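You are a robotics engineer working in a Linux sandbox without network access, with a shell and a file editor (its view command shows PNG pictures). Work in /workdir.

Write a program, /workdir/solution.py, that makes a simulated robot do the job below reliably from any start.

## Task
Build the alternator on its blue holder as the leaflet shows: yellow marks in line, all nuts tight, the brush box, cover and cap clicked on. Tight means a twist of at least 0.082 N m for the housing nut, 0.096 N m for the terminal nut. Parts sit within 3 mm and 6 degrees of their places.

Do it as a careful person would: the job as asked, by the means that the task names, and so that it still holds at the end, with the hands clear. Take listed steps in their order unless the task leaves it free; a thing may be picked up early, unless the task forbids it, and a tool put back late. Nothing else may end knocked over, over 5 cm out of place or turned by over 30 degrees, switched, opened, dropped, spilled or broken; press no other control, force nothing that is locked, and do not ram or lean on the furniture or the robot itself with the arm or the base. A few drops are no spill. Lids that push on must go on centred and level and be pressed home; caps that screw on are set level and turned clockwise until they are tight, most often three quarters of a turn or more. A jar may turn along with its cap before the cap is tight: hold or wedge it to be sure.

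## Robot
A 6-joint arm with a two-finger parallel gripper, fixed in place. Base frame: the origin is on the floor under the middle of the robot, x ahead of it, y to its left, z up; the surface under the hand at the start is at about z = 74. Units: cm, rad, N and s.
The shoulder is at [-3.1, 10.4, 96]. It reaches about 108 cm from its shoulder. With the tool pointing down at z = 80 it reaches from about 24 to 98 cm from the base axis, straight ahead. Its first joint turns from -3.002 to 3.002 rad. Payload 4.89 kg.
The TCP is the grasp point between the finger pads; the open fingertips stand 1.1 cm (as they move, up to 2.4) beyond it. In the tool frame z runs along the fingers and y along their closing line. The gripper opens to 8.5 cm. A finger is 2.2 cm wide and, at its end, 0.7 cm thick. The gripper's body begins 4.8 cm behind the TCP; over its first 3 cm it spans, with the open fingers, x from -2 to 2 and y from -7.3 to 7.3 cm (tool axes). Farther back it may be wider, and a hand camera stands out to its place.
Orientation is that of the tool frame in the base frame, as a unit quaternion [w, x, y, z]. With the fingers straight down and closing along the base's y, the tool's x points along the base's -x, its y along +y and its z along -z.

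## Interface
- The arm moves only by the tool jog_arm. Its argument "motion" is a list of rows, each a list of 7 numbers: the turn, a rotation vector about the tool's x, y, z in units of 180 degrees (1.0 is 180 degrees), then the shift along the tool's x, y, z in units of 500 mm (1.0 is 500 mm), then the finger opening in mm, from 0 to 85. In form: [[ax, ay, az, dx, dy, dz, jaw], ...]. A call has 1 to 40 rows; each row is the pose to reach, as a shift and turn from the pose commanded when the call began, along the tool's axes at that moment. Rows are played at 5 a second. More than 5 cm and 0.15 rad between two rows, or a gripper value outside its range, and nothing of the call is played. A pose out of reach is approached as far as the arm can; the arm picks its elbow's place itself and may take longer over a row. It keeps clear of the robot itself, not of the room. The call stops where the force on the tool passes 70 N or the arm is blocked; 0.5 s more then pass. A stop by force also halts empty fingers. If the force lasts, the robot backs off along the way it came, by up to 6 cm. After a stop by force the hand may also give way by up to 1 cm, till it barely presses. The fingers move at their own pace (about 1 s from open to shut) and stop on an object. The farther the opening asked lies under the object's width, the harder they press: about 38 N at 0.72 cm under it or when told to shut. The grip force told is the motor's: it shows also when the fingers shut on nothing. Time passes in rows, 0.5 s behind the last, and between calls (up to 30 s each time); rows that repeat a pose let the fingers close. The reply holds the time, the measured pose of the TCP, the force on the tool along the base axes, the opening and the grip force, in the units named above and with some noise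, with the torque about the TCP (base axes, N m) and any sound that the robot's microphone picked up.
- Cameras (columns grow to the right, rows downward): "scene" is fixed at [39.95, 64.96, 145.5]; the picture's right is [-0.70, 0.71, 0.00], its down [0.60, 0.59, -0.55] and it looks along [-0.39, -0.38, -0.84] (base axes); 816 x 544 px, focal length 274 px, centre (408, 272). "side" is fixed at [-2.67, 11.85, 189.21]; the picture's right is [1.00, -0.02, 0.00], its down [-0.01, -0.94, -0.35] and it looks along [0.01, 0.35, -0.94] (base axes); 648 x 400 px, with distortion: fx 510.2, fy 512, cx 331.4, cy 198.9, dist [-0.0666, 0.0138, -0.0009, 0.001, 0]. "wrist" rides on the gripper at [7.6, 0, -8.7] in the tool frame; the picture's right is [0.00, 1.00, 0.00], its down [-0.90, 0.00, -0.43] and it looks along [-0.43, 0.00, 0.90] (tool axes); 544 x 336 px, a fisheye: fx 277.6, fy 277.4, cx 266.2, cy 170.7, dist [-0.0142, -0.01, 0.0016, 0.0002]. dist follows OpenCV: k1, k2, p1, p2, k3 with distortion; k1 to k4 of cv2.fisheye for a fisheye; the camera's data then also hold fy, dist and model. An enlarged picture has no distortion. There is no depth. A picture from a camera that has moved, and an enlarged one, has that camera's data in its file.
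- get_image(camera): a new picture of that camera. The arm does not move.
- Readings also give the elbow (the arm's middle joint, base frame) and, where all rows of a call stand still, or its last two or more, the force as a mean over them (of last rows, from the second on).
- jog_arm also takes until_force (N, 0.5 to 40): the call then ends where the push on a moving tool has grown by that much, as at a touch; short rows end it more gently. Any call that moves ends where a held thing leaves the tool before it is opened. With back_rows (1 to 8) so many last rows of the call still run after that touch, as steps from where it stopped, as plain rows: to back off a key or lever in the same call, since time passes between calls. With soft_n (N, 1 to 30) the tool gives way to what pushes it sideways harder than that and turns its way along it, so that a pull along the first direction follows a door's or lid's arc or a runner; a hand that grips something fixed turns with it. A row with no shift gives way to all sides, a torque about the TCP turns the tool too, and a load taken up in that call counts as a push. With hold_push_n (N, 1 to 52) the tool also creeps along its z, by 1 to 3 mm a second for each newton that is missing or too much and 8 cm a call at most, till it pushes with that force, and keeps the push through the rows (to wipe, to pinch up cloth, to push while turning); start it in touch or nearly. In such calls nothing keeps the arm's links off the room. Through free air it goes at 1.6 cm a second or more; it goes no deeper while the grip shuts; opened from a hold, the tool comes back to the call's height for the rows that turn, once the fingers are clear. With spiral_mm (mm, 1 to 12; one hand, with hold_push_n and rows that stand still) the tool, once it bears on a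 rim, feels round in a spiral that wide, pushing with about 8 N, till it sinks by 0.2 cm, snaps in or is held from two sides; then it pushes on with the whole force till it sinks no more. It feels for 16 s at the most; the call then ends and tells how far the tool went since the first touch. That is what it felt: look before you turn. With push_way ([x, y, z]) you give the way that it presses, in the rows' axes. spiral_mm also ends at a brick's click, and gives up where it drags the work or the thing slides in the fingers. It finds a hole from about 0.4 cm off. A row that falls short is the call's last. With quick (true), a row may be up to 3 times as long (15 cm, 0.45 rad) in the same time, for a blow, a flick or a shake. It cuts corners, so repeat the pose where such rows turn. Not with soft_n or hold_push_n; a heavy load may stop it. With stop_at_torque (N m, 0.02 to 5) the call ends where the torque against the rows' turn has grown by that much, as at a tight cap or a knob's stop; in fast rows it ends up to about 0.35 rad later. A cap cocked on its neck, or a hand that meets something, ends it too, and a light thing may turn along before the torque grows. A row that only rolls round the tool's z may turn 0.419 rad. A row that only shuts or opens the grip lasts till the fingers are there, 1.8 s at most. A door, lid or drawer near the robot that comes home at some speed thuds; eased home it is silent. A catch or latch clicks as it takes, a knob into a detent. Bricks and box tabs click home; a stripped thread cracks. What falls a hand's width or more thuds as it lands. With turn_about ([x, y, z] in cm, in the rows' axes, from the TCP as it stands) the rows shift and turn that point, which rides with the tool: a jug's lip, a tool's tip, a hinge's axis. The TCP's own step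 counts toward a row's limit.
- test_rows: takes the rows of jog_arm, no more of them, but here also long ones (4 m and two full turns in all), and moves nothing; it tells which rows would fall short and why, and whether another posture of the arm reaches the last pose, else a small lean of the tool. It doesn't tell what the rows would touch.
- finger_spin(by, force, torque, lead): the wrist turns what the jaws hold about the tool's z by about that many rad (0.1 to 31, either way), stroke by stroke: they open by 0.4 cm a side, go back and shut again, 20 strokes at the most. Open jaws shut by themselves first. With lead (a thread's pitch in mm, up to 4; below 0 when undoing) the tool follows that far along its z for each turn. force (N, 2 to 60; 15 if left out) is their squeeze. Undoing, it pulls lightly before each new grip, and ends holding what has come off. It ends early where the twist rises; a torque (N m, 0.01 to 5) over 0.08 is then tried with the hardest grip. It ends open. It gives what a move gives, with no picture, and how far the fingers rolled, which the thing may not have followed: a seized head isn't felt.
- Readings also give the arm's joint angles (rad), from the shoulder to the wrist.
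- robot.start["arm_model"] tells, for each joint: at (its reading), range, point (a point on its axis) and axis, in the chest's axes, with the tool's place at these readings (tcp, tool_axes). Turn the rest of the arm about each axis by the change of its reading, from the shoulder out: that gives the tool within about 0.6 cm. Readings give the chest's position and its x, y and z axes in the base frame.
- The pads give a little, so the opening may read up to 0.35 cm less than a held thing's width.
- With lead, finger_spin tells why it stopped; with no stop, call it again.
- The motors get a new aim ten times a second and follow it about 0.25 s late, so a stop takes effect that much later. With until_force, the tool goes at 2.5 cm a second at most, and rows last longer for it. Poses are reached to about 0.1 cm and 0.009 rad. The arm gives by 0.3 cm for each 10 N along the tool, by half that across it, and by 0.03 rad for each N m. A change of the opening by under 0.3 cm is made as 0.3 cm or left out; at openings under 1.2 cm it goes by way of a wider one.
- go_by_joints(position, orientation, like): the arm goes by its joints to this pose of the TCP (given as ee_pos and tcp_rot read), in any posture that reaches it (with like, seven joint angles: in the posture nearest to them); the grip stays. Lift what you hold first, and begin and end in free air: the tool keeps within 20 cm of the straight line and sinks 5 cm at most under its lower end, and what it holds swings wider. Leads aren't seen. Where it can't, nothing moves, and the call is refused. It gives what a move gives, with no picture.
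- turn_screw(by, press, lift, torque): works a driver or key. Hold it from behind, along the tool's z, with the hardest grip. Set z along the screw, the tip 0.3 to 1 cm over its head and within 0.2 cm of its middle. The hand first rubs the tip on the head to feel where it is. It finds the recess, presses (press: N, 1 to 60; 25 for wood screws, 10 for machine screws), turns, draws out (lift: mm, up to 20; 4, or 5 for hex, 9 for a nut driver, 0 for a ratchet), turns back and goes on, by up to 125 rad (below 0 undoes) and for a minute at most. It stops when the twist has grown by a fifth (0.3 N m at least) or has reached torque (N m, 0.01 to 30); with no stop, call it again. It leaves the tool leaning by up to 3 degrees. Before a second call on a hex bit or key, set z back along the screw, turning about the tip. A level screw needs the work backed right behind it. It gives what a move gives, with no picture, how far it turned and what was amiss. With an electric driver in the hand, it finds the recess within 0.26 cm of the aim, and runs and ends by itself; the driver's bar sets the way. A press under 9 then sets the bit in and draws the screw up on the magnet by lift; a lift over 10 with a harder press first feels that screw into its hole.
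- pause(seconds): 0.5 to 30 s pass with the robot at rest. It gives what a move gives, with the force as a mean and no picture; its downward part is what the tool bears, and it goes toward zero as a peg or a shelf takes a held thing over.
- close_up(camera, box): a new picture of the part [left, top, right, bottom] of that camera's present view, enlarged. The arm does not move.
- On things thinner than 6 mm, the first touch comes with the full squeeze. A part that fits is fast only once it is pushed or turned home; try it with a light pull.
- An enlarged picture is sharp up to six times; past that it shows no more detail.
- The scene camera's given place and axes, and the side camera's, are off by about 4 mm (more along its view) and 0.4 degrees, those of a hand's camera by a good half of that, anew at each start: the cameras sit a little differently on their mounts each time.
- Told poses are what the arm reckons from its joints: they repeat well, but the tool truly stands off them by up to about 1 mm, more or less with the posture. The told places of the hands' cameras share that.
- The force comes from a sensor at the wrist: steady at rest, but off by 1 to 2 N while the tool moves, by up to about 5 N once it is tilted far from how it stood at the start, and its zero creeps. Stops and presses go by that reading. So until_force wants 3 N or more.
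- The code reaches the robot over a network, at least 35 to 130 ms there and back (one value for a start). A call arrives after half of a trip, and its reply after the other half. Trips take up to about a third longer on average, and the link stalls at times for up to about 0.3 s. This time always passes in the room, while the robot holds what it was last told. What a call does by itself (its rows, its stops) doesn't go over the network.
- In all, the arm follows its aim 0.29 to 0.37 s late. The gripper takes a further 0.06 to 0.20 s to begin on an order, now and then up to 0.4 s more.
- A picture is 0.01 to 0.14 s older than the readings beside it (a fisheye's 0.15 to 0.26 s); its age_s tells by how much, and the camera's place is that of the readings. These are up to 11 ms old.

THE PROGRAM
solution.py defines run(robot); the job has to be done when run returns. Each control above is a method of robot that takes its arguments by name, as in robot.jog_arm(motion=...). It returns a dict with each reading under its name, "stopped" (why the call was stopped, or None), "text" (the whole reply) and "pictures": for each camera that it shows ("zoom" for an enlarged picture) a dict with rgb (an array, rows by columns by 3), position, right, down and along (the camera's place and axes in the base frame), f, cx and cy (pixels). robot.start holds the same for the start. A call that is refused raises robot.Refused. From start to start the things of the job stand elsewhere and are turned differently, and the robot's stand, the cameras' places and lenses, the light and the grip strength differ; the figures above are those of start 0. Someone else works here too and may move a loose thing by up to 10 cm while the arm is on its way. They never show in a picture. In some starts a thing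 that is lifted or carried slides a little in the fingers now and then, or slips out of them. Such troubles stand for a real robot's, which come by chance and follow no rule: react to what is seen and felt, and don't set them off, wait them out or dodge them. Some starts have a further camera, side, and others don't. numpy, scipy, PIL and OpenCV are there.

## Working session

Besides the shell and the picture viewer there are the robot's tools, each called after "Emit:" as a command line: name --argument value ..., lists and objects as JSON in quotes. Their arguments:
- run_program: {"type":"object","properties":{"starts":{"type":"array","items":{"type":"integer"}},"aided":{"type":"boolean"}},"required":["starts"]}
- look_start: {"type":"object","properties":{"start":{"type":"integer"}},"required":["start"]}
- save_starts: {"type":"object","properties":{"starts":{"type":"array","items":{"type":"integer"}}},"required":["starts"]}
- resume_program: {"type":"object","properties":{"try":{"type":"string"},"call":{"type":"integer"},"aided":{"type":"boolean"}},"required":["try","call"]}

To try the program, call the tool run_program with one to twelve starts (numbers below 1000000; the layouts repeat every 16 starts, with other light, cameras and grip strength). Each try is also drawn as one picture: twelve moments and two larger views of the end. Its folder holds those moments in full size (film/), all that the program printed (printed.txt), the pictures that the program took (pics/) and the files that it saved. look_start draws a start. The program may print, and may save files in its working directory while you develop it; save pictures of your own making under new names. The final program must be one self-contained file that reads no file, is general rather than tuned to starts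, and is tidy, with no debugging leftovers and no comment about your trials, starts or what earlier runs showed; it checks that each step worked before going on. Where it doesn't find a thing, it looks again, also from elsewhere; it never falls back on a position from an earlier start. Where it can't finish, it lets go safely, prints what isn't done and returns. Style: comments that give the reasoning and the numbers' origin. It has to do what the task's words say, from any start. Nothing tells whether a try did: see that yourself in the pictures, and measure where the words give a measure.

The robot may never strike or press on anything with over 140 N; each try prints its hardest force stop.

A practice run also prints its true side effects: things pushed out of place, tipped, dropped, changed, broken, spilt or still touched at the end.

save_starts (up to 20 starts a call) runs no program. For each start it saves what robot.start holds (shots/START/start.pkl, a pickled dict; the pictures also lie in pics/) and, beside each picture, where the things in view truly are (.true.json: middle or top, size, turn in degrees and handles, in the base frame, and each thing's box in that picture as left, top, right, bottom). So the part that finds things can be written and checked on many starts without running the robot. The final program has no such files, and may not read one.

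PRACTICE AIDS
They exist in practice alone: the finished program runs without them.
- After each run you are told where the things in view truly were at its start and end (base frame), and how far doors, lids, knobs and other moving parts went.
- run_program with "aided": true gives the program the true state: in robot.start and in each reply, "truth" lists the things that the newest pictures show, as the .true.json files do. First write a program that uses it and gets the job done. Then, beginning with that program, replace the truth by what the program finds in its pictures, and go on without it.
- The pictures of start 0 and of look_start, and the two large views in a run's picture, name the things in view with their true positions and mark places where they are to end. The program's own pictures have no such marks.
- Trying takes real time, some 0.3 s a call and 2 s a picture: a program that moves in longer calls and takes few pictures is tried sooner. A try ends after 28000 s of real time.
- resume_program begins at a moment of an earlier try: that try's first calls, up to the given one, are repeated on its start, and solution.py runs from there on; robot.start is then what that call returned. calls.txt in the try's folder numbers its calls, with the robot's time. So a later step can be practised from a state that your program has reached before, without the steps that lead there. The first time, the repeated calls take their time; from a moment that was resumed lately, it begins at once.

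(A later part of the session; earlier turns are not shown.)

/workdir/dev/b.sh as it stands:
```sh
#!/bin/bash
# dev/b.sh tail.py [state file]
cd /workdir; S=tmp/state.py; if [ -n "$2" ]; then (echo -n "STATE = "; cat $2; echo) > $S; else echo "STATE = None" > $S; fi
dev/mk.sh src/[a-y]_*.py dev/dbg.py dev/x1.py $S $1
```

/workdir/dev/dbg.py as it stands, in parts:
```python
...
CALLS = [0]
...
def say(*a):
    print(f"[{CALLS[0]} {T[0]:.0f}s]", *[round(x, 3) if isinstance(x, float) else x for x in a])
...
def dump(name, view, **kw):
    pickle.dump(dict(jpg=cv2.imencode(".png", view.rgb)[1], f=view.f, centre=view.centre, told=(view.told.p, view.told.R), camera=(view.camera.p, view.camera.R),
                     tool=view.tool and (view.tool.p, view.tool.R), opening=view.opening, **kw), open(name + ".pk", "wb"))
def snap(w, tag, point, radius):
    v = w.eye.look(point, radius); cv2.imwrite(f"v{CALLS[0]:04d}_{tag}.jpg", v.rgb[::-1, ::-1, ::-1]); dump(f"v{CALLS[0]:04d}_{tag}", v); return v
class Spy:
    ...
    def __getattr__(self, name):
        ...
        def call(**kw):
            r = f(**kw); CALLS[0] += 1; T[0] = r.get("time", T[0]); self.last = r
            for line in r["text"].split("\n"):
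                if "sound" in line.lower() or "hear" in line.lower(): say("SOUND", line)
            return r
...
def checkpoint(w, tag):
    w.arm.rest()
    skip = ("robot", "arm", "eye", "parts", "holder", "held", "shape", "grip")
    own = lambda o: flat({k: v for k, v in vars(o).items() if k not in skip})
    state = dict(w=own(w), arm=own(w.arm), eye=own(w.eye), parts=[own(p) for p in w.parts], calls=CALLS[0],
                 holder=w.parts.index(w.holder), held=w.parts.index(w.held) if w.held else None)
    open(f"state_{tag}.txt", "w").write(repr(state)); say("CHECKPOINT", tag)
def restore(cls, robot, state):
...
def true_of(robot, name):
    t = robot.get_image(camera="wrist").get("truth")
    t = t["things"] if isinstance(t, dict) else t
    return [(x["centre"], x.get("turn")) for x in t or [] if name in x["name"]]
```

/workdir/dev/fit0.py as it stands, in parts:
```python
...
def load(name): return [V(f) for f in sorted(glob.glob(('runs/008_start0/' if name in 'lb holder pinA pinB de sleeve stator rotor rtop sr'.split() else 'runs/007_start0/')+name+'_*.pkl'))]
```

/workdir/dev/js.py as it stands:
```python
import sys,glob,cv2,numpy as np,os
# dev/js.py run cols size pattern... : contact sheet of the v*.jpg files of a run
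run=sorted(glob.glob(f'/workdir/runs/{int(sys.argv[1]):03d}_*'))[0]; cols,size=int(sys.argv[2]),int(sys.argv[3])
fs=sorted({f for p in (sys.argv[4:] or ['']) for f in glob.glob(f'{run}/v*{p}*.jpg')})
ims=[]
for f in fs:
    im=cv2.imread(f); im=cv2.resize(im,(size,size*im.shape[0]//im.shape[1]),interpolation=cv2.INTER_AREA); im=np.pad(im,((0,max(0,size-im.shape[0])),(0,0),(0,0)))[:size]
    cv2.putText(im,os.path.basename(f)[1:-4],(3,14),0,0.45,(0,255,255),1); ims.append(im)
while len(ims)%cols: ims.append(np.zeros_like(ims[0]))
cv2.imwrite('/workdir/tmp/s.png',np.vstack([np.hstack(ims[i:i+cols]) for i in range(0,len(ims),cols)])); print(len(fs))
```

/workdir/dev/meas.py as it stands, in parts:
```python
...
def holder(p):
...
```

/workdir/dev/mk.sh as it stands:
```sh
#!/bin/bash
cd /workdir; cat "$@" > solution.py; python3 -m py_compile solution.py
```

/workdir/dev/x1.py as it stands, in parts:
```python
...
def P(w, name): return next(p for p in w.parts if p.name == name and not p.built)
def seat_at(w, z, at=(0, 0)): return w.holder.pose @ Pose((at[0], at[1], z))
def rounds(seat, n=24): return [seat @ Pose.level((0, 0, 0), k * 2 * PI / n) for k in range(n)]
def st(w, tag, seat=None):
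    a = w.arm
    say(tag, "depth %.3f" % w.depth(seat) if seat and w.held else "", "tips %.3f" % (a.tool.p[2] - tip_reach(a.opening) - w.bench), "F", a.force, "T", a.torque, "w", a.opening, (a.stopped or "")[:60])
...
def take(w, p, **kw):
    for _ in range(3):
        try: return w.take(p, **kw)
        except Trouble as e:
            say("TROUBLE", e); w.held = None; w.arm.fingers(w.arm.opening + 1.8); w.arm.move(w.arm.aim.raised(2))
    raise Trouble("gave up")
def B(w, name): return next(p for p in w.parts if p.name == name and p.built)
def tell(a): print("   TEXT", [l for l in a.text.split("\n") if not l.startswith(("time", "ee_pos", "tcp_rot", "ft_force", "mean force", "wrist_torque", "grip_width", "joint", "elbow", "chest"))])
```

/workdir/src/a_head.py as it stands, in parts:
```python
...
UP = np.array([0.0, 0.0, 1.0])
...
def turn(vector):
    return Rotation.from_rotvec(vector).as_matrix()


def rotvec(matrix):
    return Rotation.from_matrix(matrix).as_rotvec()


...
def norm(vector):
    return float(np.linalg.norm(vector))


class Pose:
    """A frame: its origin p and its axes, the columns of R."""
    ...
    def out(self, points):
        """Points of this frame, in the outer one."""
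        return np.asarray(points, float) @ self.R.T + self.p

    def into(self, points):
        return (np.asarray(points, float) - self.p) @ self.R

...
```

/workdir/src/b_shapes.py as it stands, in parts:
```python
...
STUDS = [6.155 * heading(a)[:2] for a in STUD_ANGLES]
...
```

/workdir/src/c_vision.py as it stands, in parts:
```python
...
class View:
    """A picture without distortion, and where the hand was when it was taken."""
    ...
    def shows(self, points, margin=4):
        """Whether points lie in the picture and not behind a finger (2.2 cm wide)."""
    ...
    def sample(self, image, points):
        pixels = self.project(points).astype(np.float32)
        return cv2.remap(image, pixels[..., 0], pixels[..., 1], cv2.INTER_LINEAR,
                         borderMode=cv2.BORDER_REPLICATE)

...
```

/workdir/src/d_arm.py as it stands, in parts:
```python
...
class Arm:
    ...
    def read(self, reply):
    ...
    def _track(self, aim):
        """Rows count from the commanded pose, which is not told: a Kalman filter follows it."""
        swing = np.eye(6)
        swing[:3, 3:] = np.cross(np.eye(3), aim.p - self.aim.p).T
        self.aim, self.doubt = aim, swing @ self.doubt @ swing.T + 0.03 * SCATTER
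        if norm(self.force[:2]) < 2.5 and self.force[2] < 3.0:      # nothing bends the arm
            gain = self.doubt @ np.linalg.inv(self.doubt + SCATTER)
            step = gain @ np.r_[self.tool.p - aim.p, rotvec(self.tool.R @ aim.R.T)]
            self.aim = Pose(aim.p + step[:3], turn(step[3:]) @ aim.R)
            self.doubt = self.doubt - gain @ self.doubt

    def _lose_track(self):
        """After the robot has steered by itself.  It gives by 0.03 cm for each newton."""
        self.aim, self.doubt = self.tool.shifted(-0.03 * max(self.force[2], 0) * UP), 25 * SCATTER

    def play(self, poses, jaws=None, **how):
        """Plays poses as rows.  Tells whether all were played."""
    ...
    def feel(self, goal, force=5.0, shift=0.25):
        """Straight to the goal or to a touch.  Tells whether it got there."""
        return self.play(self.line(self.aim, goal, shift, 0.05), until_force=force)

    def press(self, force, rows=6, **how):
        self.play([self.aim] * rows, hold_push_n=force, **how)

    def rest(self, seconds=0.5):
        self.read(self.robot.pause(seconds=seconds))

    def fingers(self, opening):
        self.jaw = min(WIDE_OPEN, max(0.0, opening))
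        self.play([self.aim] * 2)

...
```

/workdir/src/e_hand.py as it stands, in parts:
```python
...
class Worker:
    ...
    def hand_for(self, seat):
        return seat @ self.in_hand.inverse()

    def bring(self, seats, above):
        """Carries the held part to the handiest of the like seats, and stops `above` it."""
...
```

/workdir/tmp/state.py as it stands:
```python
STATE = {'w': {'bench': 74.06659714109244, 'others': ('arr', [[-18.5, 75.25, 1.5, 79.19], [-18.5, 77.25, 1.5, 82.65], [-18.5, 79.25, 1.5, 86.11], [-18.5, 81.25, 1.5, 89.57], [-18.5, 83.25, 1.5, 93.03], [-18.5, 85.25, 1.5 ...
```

View /workdir/tmp/s.png

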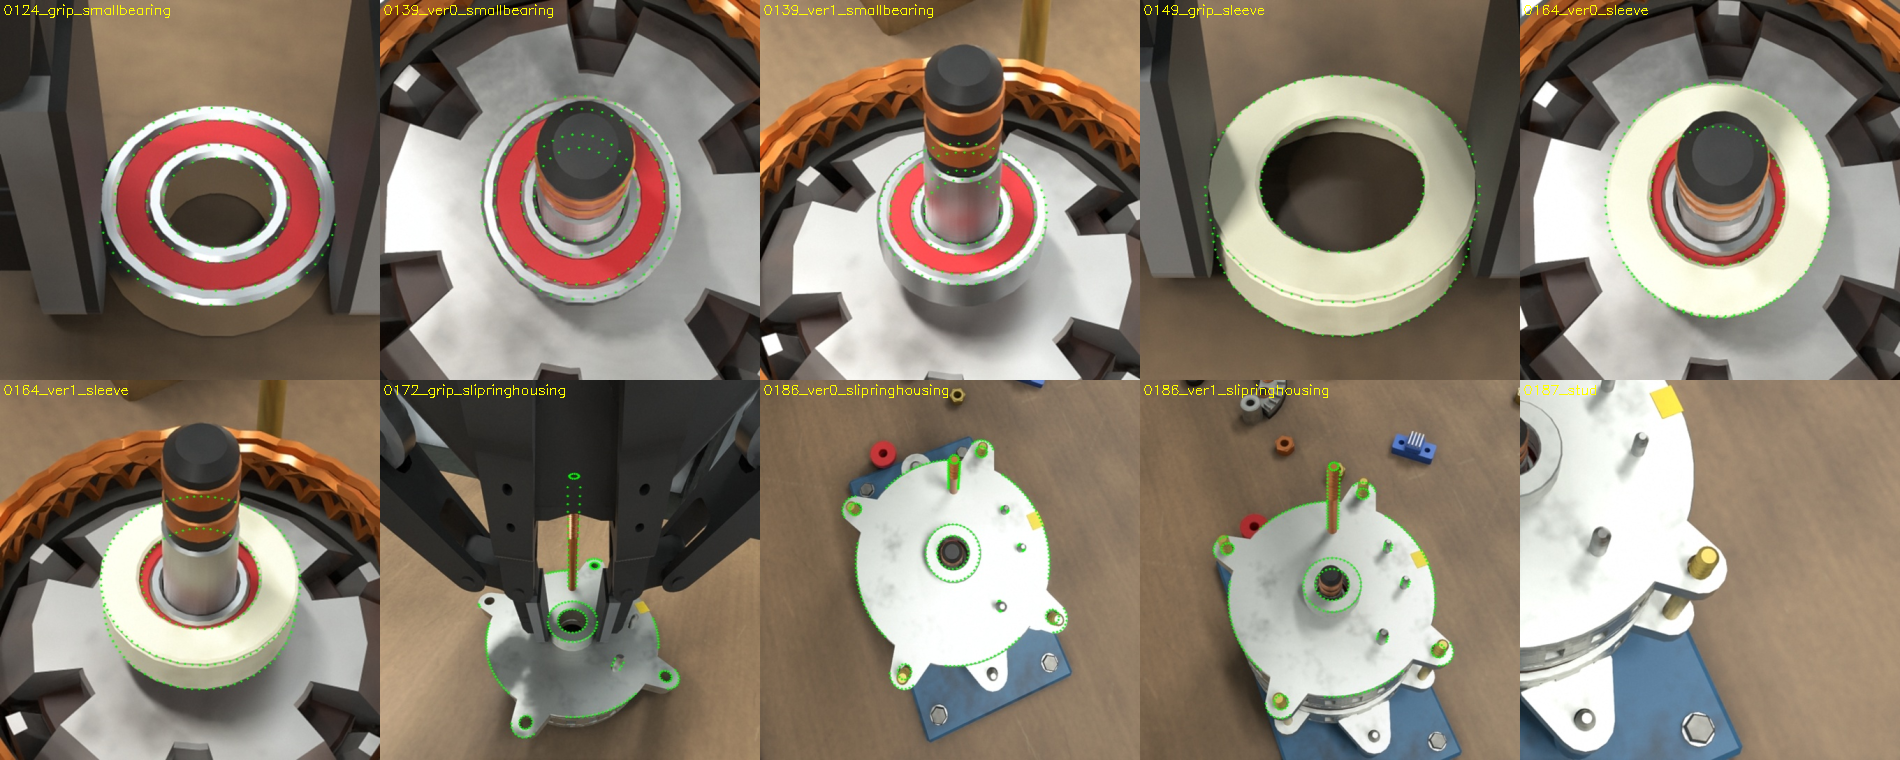

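```bash
cd /workdir
python3 - <<'EOF'
p='dev/dbg.py'; s=open(p).read()
s=s.replace('''self.last = r
''','''self.last = r
            with open("trace.pk", "ab") as h: pickle.dump((CALLS[0], name, kw, {k: v for k, v in r.items() if k not in ("pictures", "truth")}), h)
''')
open(p,'w').write(s)
p='src/d_arm.py'; s=open(p).read()
s=s.replace('''        self.aim, self.doubt = aim, swing''','''        self.miss = np.r_[self.tool.p - aim.p, rotvec(self.tool.R @ aim.R.T)]; open("miss.txt", "a").write(f"{CALLS[0]} {norm(aim.p - self.aim.p):.1f} {np.round(10 * self.miss[:3], 1)} {np.round(1000 * self.miss[3:])} {np.round(10 * np.sqrt(np.diag(self.doubt)[:3]), 2)}\\n")
        self.aim, self.doubt = aim, swing''')
open(p,'w').write(s)
EOF
cat > dev/r1.py <<'EOF'
def run(robot):
    robot = Spy(robot); w = restore(Worker, robot, STATE); a = w.arm
    sr = B(w, "slip ring housing")
    p = P(w, "housing nut"); take(w, p)
    at = w.holder.pose.into(sr.pose.out([*STUDS[2], 5]))[:2]
    seat = w.bring(rounds(seat_at(w, 11.95, at)), 2.2); st(w, "over", seat)
    checkpoint(w, "nutover")
    a.feel(w.hand_for(seat), 5, 0.15); st(w, "down", seat)
    a.press(6); st(w, "pressed", seat); tell(a)
    snap(w, "nut0", seat.p + UP, 1.8)
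    for k in range(8):
        a.read(robot.finger_spin(by=6.28, lead=1.0, torque=0.11)); a._lose_track(); st(w, "spin", seat); tell(a); print(robot.last["joint angles"][6])
        snap(w, "nut%d" % (k + 1), seat.p + UP, 1.8)
        if "twist" in a.text or "torque" in (a.stopped or ""): break
EOF
dev/b.sh dev/r1.py runs/015_start0/state_sr.txt
```

```text
(no output)
```

Emit:
resume_program --try "015_start0" --call 188 --aided true

```text
start 0: the program ran to its end; ended at 550 s after 33 calls; force stops 0; side effects: none; picture: runs/016_start0/film.png
truly, at the start (base frame, cm): drive end housing middle [1.6, 38.5, 78.9], turned 67.0 degrees; large bearing middle [8.3, 68.2, 74.5], turned 77.0 degrees; wound stator middle [-17.7, 52.4, 76.2], turned 0.0 degrees; small rotor middle [-31.0, 52.9, 80.9], turned -44.0 degrees; small bearing middle [33.8, 35.9, 74.4], turned 52.0 degrees; bearing sleeve middle [-11.9, 36.3, 74.5], turned 49.0 degrees; slip ring housing middle [-37.2, 73.3, 79.0], turned -137.0 degrees; small rectifier middle [28.1, 54.9, 75.0], turned -149.0 degrees; blue regulator middle [15.6, 44.1, 75.0], turned 48.0 degrees; terminal bush middle [12.7, 58.7, 75.2], turned -32.0 degrees; housing nut middle [17.0, 33.1, 74.5], turned 56.0 degrees; housing nut middle [15.8, 50.9, 74.5], turned 43.0 degrees; housing nut middle [35.4, 74.1, 74.5], turned -45.0 degrees; housing nut middle [25.9, 47.2, 74.5], turned -178.0 degrees; brush box middle [37.9, 61.5, 75.0], turned -144.0 degrees; end cover middle [32.4, 83.1, 76.3], turned 171.0 degrees
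truly, at the end (base frame, cm): drive end housing middle [2.8, 56.6, 82.5], turned 0.0 degrees; wound stator middle [2.6, 56.6, 81.8], turned 0.0 degrees; small rotor middle [2.5, 56.7, 81.9], turned -64.0 degrees; small bearing middle [2.5, 56.7, 85.0], turned 105.0 degrees; bearing sleeve middle [2.5, 56.6, 85.1], turned 37.0 degrees; slip ring housing middle [2.4, 56.6, 87.6], turned 0.0 degrees; small rectifier middle [28.1, 54.9, 75.0], turned -149.0 degrees; blue regulator middle [15.6, 44.1, 75.0], turned 48.0 degrees; terminal bush middle [12.7, 58.7, 75.2], turned -32.0 degrees; housing nut middle [-2.3, 52.9, 86.6], turned 11.0 degrees; housing nut middle [15.8, 50.9, 74.5], turned 43.0 degrees; housing nut middle [35.4, 74.1, 74.5], turned -45.0 degrees; housing nut middle [25.9, 47.2, 74.5], turned -178.0 degrees; brush box middle [37.9, 61.5, 75.0], turned -144.0 degrees; end cover middle [32.4, 83.1, 76.3], turned 171.0 degrees; terminal nut middle [19.8, 53.9, 74.4], turned 24.0 degrees
[192 339s] look housing nut [17.013 33.125 74.129] -0.07 tilt 0.000 sup 0.91 
[196 345s] gripped housing nut 1.19 [ 0.08 -0.29  0.06] [0.037 0.025 0.011]
[197 345s] grip housing nut [17.029 33.221 74.087] -0.075 tilt 0.000 sup 0.94 d=[0.041 0.088 0.042] r=[ 0.    -0.     0.006]
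[202 351s] hand housing nut [-2.154 52.943 89.149] 0.526 tilt 0.003 sup 0.89 d=[0. 0. 0.] r=[0. 0. 0.]
[203 352s] over depth 2.150 tips 14.424 F [ 0.2  0.1 -0.4] T [-0.01  0.    0.01] w 1.19 
[204 353s] CHECKPOINT nutover
[205 356s] down depth 0.730 tips 13.004 F [-2.5  2.3  0.1] T [0.07 0.05 0.04] w 1.19 stopped in row 12: the force on the tool changed by as much 
[206 358s] pressed depth 0.730 tips 13.004 F [-4.56 -0.9   5.37] T [0.02 0.08 0.03] w 1.19 
   TEXT ['finger_force: 26.7']
[208 385s] spin depth 0.590 tips 12.878 F [-0.2   0.4  -0.47] T [-0.03 -0.07  0.02] w 1.91 
   TEXT ['finger_force: 0.1', 'fingers rolled: 6.283', 'strokes: 3']
1.454
[210 413s] spin depth 0.461 tips 12.748 F [-0.11  0.31 -0.48] T [-0.03 -0.05  0.02] w 1.91 
   TEXT ['finger_force: 0.0', 'fingers rolled: 6.283', 'strokes: 3']
1.443
[212 441s] spin depth 0.341 tips 12.628 F [-0.36  0.02 -0.27] T [-0.01 -0.05  0.02] w 1.91 
   TEXT ['finger_force: 0.0', 'fingers rolled: 6.283', 'strokes: 3']
1.445
[214 470s] spin depth 0.241 tips 12.528 F [-0.17  0.33 -0.5 ] T [-0.05 -0.04  0.03] w 1.91 
   TEXT ['finger_force: 0.1', 'fingers rolled: 6.283', 'strokes: 3']
1.436
[216 498s] spin depth 0.172 tips 12.458 F [-0.07 -0.16 -0.44] T [ 0.01 -0.03  0.03] w 1.91 
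   TEXT ['finger_force: 0.0', 'fingers rolled: 6.283', 'strokes: 3']
1.438
[218 526s] spin depth 0.083 tips 12.368 F [-0.28 -0.3  -0.37] T [ 0.07 -0.04  0.04] w 1.91 
   TEXT ['finger_force: 0.0', 'fingers rolled: 6.283', 'strokes: 3']
1.429
[220 550s] spin depth 0.050 tips 12.338 F [-0.11 -0.03 -0.3 ] T [ 0.04 -0.03  0.  ] w 1.91 the twist at the wrist rose to the torque asked for
   TEXT ['finger_force: 0.1', 'fingers rolled: 1.169', 'strokes: 3', 'stopped: the twist at the wrist rose to the torque asked for']
-0.297
```

```bash
cd /workdir && cat runs/016_start0/printed.txt | tr -s ' ' | head -14; cat runs/016_start0/miss.txt| tr -s ' '; python3 dev/js.py 16 6 320 
```

```text
[192 339s] look housing nut [17.013 33.125 74.129] -0.07 tilt 0.000 sup 0.91 
[196 345s] gripped housing nut 1.19 [ 0.08 -0.29 0.06] [0.037 0.025 0.011]
[197 345s] grip housing nut [17.029 33.221 74.087] -0.075 tilt 0.000 sup 0.94 d=[0.041 0.088 0.042] r=[ 0. -0. 0.006]
[202 351s] hand housing nut [-2.154 52.943 89.149] 0.526 tilt 0.003 sup 0.89 d=[0. 0. 0.] r=[0. 0. 0.]
[203 352s] over depth 2.150 tips 14.424 F [ 0.2 0.1 -0.4] T [-0.01 0. 0.01] w 1.19 
[204 353s] CHECKPOINT nutover
[205 356s] down depth 0.730 tips 13.004 F [-2.5 2.3 0.1] T [0.07 0.05 0.04] w 1.19 stopped in row 12: the force on the tool changed by as much 
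[206 358s] pressed depth 0.730 tips 13.004 F [-4.56 -0.9 5.37] T [0.02 0.08 0.03] w 1.19 
 TEXT ['finger_force: 26.7']
[208 385s] spin depth 0.590 tips 12.878 F [-0.2 0.4 -0.47] T [-0.03 -0.07 0.02] w 1.91 
 TEXT ['finger_force: 0.1', 'fingers rolled: 6.283', 'strokes: 3']
1.454
[210 413s] spin depth 0.461 tips 12.748 F [-0.11 0.31 -0.48] T [-0.03 -0.05 0.02] w 1.91 
 TEXT ['finger_force: 0.0', 'fingers rolled: 6.283', 'strokes: 3']
190 44.7 [-0.5 0.4 0.3] [-3. -3. 2.] [0.22 0.23 0.21]
194 6.1 [-0. 0. 0.1] [2. 1. 0.] [0.29 0.26 0.26]
195 2.2 [0.4 0.2 0. ] [2. 1. 0.] [0.21 0.2 0.2 ]
196 0.0 [0.3 0.2 0.1] [2. 1. 0.] [0.19 0.18 0.18]
198 2.0 [-0.1 0. -0.3] [2. 1. 0.] [0.17 0.17 0.16]
200 30.5 [ 0.4 0.6 -0.5] [ 0. -1. -1.] [0.16 0.16 0.16]
203 1.0 [-0.5 -0. -0.5] [ 1. -1. -1.] [0.22 0.22 0.22]
205 1.5 [-1.4 -0. -0. ] [ 3. 1. -1.] [0.19 0.19 0.19]
11
```

View /workdir/tmp/s.png

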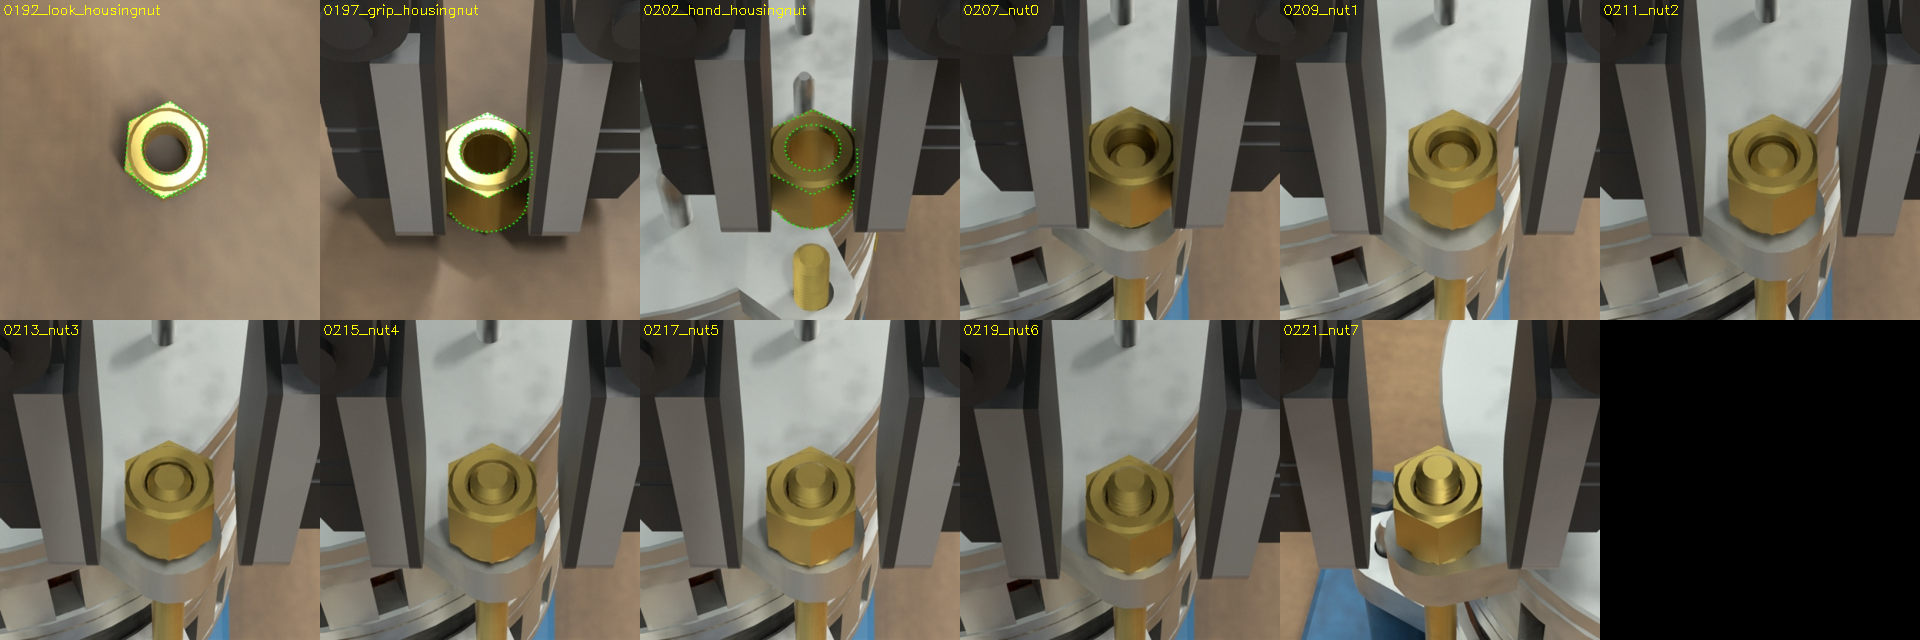

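```bash
cd /workdir
ls -l --time-style=full-iso runs/016_start0 | awk '{print $7,$9}' | head -50 | tail -42 | grep -v pk | head -30; python3 - <<'EOF'
import pickle
h=open('runs/016_start0/trace.pk','rb')
try:
    while 1:
        n,name,kw,r=pickle.load(h)
        if n>202 and 'ee_pos' in r: print(n,name,r['time'],r['ee_pos'],r['joint angles'][6],r['wrist_torque'])
except EOFError: pass
EOF
cat > dev/r1.py <<'EOF'
def run(robot):
    t0 = time.time()
    robot = Spy(robot); w = restore(Worker, robot, STATE); a = w.arm; a._lose_track(); a.jaw = 1.9; w.held = None; CALLS[0] = 220
    spin = lambda x: a.aim @ Pose(R=turn(x * UP))
    a.rest(1); say("zero", a.torque)
    a.fingers(0.3); say("closed", a.torque, a.opening)
    for k in range(16):
        a.play([spin(0.05)] * 3); say("turn", round(0.05 * (k + 1), 2), robot.last["joint angles"][6], a.torque, a.opening)
        if abs(a.torque[2]) > 0.45: break
    print(true_of(robot, "housing nut"), time.time() - t0)
EOF
dev/b.sh dev/r1.py runs/016_start0/state_nutover.txt
```

```text
 
00:00:00.000000000 calls.txt
01:23:53.466241204 film
00:00:00.000000000 film.png
01:17:47.498225768 miss.txt
01:23:31.528150773 pics
01:23:30.623617636 printed.txt
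01:13:45.410219279 solution.py
01:17:40.899584264 state_nutover.txt
01:17:26.069610507 v0192_look_housingnut.jpg
01:17:31.375812742 v0197_grip_housingnut.jpg
01:17:38.482742436 v0202_hand_housingnut.jpg
01:17:53.742229870 v0207_nut0.jpg
01:18:42.110341206 v0209_nut1.jpg
01:19:28.234230017 v0211_nut2.jpg
01:20:09.664005239 v0213_nut3.jpg
01:20:54.835059378 v0215_nut4.jpg
01:21:54.266227936 v0217_nut5.jpg
01:22:51.621696940 v0219_nut6.jpg
01:23:31.545437556 v0221_nut7.jpg
203 jog_arm 352.0 [-2.16, 52.85, 90.94] 1.463 [-0.01, 0.0, 0.01]
204 pause 353.1 [-2.16, 52.84, 90.95] 1.463 [0.02, 0.0, 0.01]
205 jog_arm 356.1 [-2.26, 52.85, 89.52] 1.463 [0.07, 0.05, 0.04]
206 jog_arm 357.9 [-2.26, 52.86, 89.52] 1.463 [0.02, 0.08, 0.03]
208 finger_spin 385.3 [-2.29, 52.86, 89.38] 1.454 [-0.03, -0.07, 0.02]
210 finger_spin 413.3 [-2.22, 52.86, 89.25] 1.443 [-0.03, -0.05, 0.02]
212 finger_spin 441.4 [-2.28, 52.88, 89.13] 1.445 [-0.01, -0.05, 0.02]
214 finger_spin 470.0 [-2.25, 52.85, 89.03] 1.436 [-0.05, -0.04, 0.03]
216 finger_spin 498.0 [-2.21, 52.86, 88.96] 1.438 [0.01, -0.03, 0.03]
218 finger_spin 525.6 [-2.3, 52.87, 88.87] 1.429 [0.07, -0.04, 0.04]
220 finger_spin 549.5 [-2.29, 52.86, 88.84] -0.297 [0.04, -0.03, 0.0]
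```

Emit:
resume_program --try "016_start0" --call 220 --aided true

```text
start 0: the program ran to its end; ended at 572 s after 19 calls; force stops 0; side effects: alt nut is still touched; picture: runs/017_start0/film.png
truly, at the start (base frame, cm): drive end housing middle [1.6, 38.5, 78.9], turned 67.0 degrees; large bearing middle [8.3, 68.2, 74.5], turned 77.0 degrees; wound stator middle [-17.7, 52.4, 76.2], turned 0.0 degrees; small rotor middle [-31.0, 52.9, 80.9], turned -44.0 degrees; small bearing middle [33.8, 35.9, 74.4], turned 52.0 degrees; bearing sleeve middle [-11.9, 36.3, 74.5], turned 49.0 degrees; slip ring housing middle [-37.2, 73.3, 79.0], turned -137.0 degrees; small rectifier middle [28.1, 54.9, 75.0], turned -149.0 degrees; blue regulator middle [15.6, 44.1, 75.0], turned 48.0 degrees; terminal bush middle [12.7, 58.7, 75.2], turned -32.0 degrees; housing nut middle [17.0, 33.1, 74.5], turned 56.0 degrees; housing nut middle [15.8, 50.9, 74.5], turned 43.0 degrees; housing nut middle [35.4, 74.1, 74.5], turned -45.0 degrees; housing nut middle [25.9, 47.2, 74.5], turned -178.0 degrees; brush box middle [37.9, 61.5, 75.0], turned -144.0 degrees; end cover middle [32.4, 83.1, 76.3], turned 171.0 degrees
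truly, at the end (base frame, cm): drive end housing middle [2.8, 56.6, 82.5], turned 0.0 degrees; wound stator middle [2.6, 56.6, 81.8], turned 0.0 degrees; small rotor middle [2.5, 56.7, 81.9], turned -64.0 degrees; slip ring housing middle [2.4, 56.5, 87.7], turned 0.0 degrees; small rectifier middle [28.1, 54.9, 75.0], turned -149.0 degrees; blue regulator middle [15.6, 44.1, 75.0], turned 48.0 degrees; terminal bush middle [12.7, 58.7, 75.2], turned -32.0 degrees; housing nut middle [-2.3, 52.9, 86.6], turned -34.0 degrees; housing nut middle [15.8, 50.9, 74.5], turned 43.0 degrees; housing nut middle [35.4, 74.1, 74.5], turned -45.0 degrees; housing nut middle [25.9, 47.2, 74.5], turned -178.0 degrees; brush box middle [37.9, 61.5, 75.0], turned -144.0 degrees; end cover middle [32.4, 83.1, 76.3], turned 171.0 degrees; terminal nut middle [19.8, 53.9, 74.4], turned 24.0 degrees; terminal cap middle [28.0, 40.5, 74.7], turned 24.0 degrees; wooden rotor block middle [-14.9, 66.2, 76.2], turned 0.0 degrees
[221 550s] zero [ 0.02 -0.04  0.01]
[222 551s] closed [-0.01 -0.01  0.01] 1.19
[223 552s] turn 0.05 -0.216 [-0.06 -0.04  0.06] 1.19
[224 554s] turn 0.1 -0.169 [ 0.01 -0.09  0.07] 1.19
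[225 555s] turn 0.15 -0.119 [-0.03 -0.01  0.07] 1.19
[226 556s] turn 0.2 -0.065 [ 0.03 -0.13  0.06] 1.19
[227 558s] turn 0.25 -0.019 [ 0.07 -0.05  0.07] 1.19
[228 559s] turn 0.3 0.037 [ 0.05 -0.05  0.08] 1.19
[229 560s] turn 0.35 0.082 [ 0.   -0.15  0.1 ] 1.19
[230 561s] turn 0.4 0.134 [-0.02 -0.03  0.08] 1.19
[231 563s] turn 0.45 0.182 [-0.02  0.1   0.11] 1.19
[232 564s] turn 0.5 0.234 [-0.02 -0.06  0.09] 1.19
[233 565s] turn 0.55 0.281 [ 0.   -0.04  0.1 ] 1.19
[234 566s] turn 0.6 0.332 [-0.01 -0.02  0.12] 1.19
[235 568s] turn 0.65 0.382 [ 0.03 -0.06  0.12] 1.19
[236 569s] turn 0.7 0.428 [ 0.03 -0.07  0.12] 1.25
[237 570s] turn 0.75 0.483 [-0.01 -0.04  0.14] 1.25
[238 572s] turn 0.8 0.527 [ 0.03 -0.11  0.17] 1.25
[([-2.3, 52.9, 86.6], None), ([15.8, 50.9, 74.5], None), ([35.4, 74.1, 74.5], None), ([25.9, 47.2, 74.5], None)] 62.86898994445801
```

```bash
cd /workdir
cat > tmp/h1.py <<'EOF'
import pickle
exec(open('src/a_head.py').read()+open('src/b_shapes.py').read()+open('src/c_vision.py').read())
np.set_printoptions(suppress=True,precision=2)
ims=[]
for s in range(16):
    d=pickle.load(open(f'shots/{s}/start.pkl','rb')); v=View(d['pictures']['scene'])
    g=np.arange(-110,110,1.0); pts=np.dstack([*np.meshgrid(g,g),np.full((220,220),75.5)])
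    im=v.sample(v.rgb,pts).astype(np.float32)+8; ok=v.shows(pts)
    L=np.log(im); blue=(L[...,2]-L[...,0]>0.4)&(L[...,2]-L[...,1]>0.1)&ok&(im[...,2]<215)
    r=np.hypot(pts[...,0]-6,pts[...,1]); blue&=(r>30)&(r<95)
    k=cv2.getStructuringElement(cv2.MORPH_ELLIPSE,(11,11)).astype(np.float32); k2=cv2.getStructuringElement(cv2.MORPH_ELLIPSE,(31,31)).astype(np.float32)
    b=blue.astype(np.float32); sc=cv2.filter2D(b,-1,k/k.sum()); sc=cv2.GaussianBlur(sc,(0,0),3)
    j,i=np.unravel_index(sc.argmax(),sc.shape); p=pts[j,i]
    print(s,p,round(float(sc.max()),2),'r,az',round(r[j,i]),round(math.atan2(p[1],p[0]-6),2),d['ee_pos'],list(d['pictures']))
    o=(im-8).astype(np.uint8)*ok[...,None]; cv2.circle(o,(int(i),int(j)),12,(255,0,0),1); ims.append(o[::-1,60:])
cv2.imwrite('tmp/s.png',cv2.resize(np.vstack([np.hstack(ims[i:i+8]) for i in (0,8)])[...,::-1],None,fx=1.4,fy=1.4))
EOF
python3 tmp/h1.py
```

```text
0 [ 1.  56.  75.5] 0.53 r,az 56 1.66 [30.04, 38.85, 110.44] ['scene', 'wrist', 'side']
1 [50.  45.  75.5] 0.57 r,az 63 0.8 [55.83, 12.71, 109.63] ['scene', 'wrist', 'side']
2 [ 61.  -12.   75.5] 0.79 r,az 56 -0.21 [29.17, -44.09, 109.13] ['scene', 'wrist', 'side']
3 [61.  -3.  75.5] 0.78 r,az 55 -0.05 [55.2, -27.97, 103.89] ['scene', 'wrist', 'side']
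4 [51.  46.  75.5] 0.43 r,az 64 0.8 [15.18, 58.55, 102.57] ['scene', 'wrist', 'side']
5 [44.  54.  75.5] 0.83 r,az 66 0.96 [40.27, 38.08, 104.49] ['scene', 'wrist', 'side']
6 [49.  52.  75.5] 0.77 r,az 67 0.88 [55.83, -5.0, 108.43] ['scene', 'wrist', 'side']
7 [56.  45.  75.5] 0.79 r,az 67 0.73 [55.87, 4.32, 103.97] ['scene', 'wrist', 'side']
8 [ 62.  -12.   75.5] 0.68 r,az 57 -0.21 [40.59, -43.32, 104.86] ['scene', 'wrist', 'side']
9 [62.   7.  75.5] 0.79 r,az 56 0.12 [55.07, -10.29, 108.03] ['scene', 'wrist', 'side']
10 [46.  49.  75.5] 0.75 r,az 63 0.89 [1.03, 48.83, 103.6] ['scene', 'wrist', 'side']
11 [60.  -7.  75.5] 0.76 r,az 54 -0.13 [55.8, 27.18, 100.2] ['scene', 'wrist', 'side']
12 [54.  38.  75.5] 0.75 r,az 61 0.67 [51.49, 36.65, 107.05] ['scene', 'wrist', 'side']
13 [50.  52.  75.5] 0.73 r,az 68 0.87 [54.2, 14.23, 102.85] ['scene', 'wrist', 'side']
14 [61.  41.  75.5] 0.71 r,az 69 0.64 [48.76, -15.45, 110.61] ['scene', 'wrist', 'side']
15 [45.  49.  75.5] 0.81 r,az 63 0.9 [22.12, 38.59, 100.65] ['scene', 'wrist', 'side']
```

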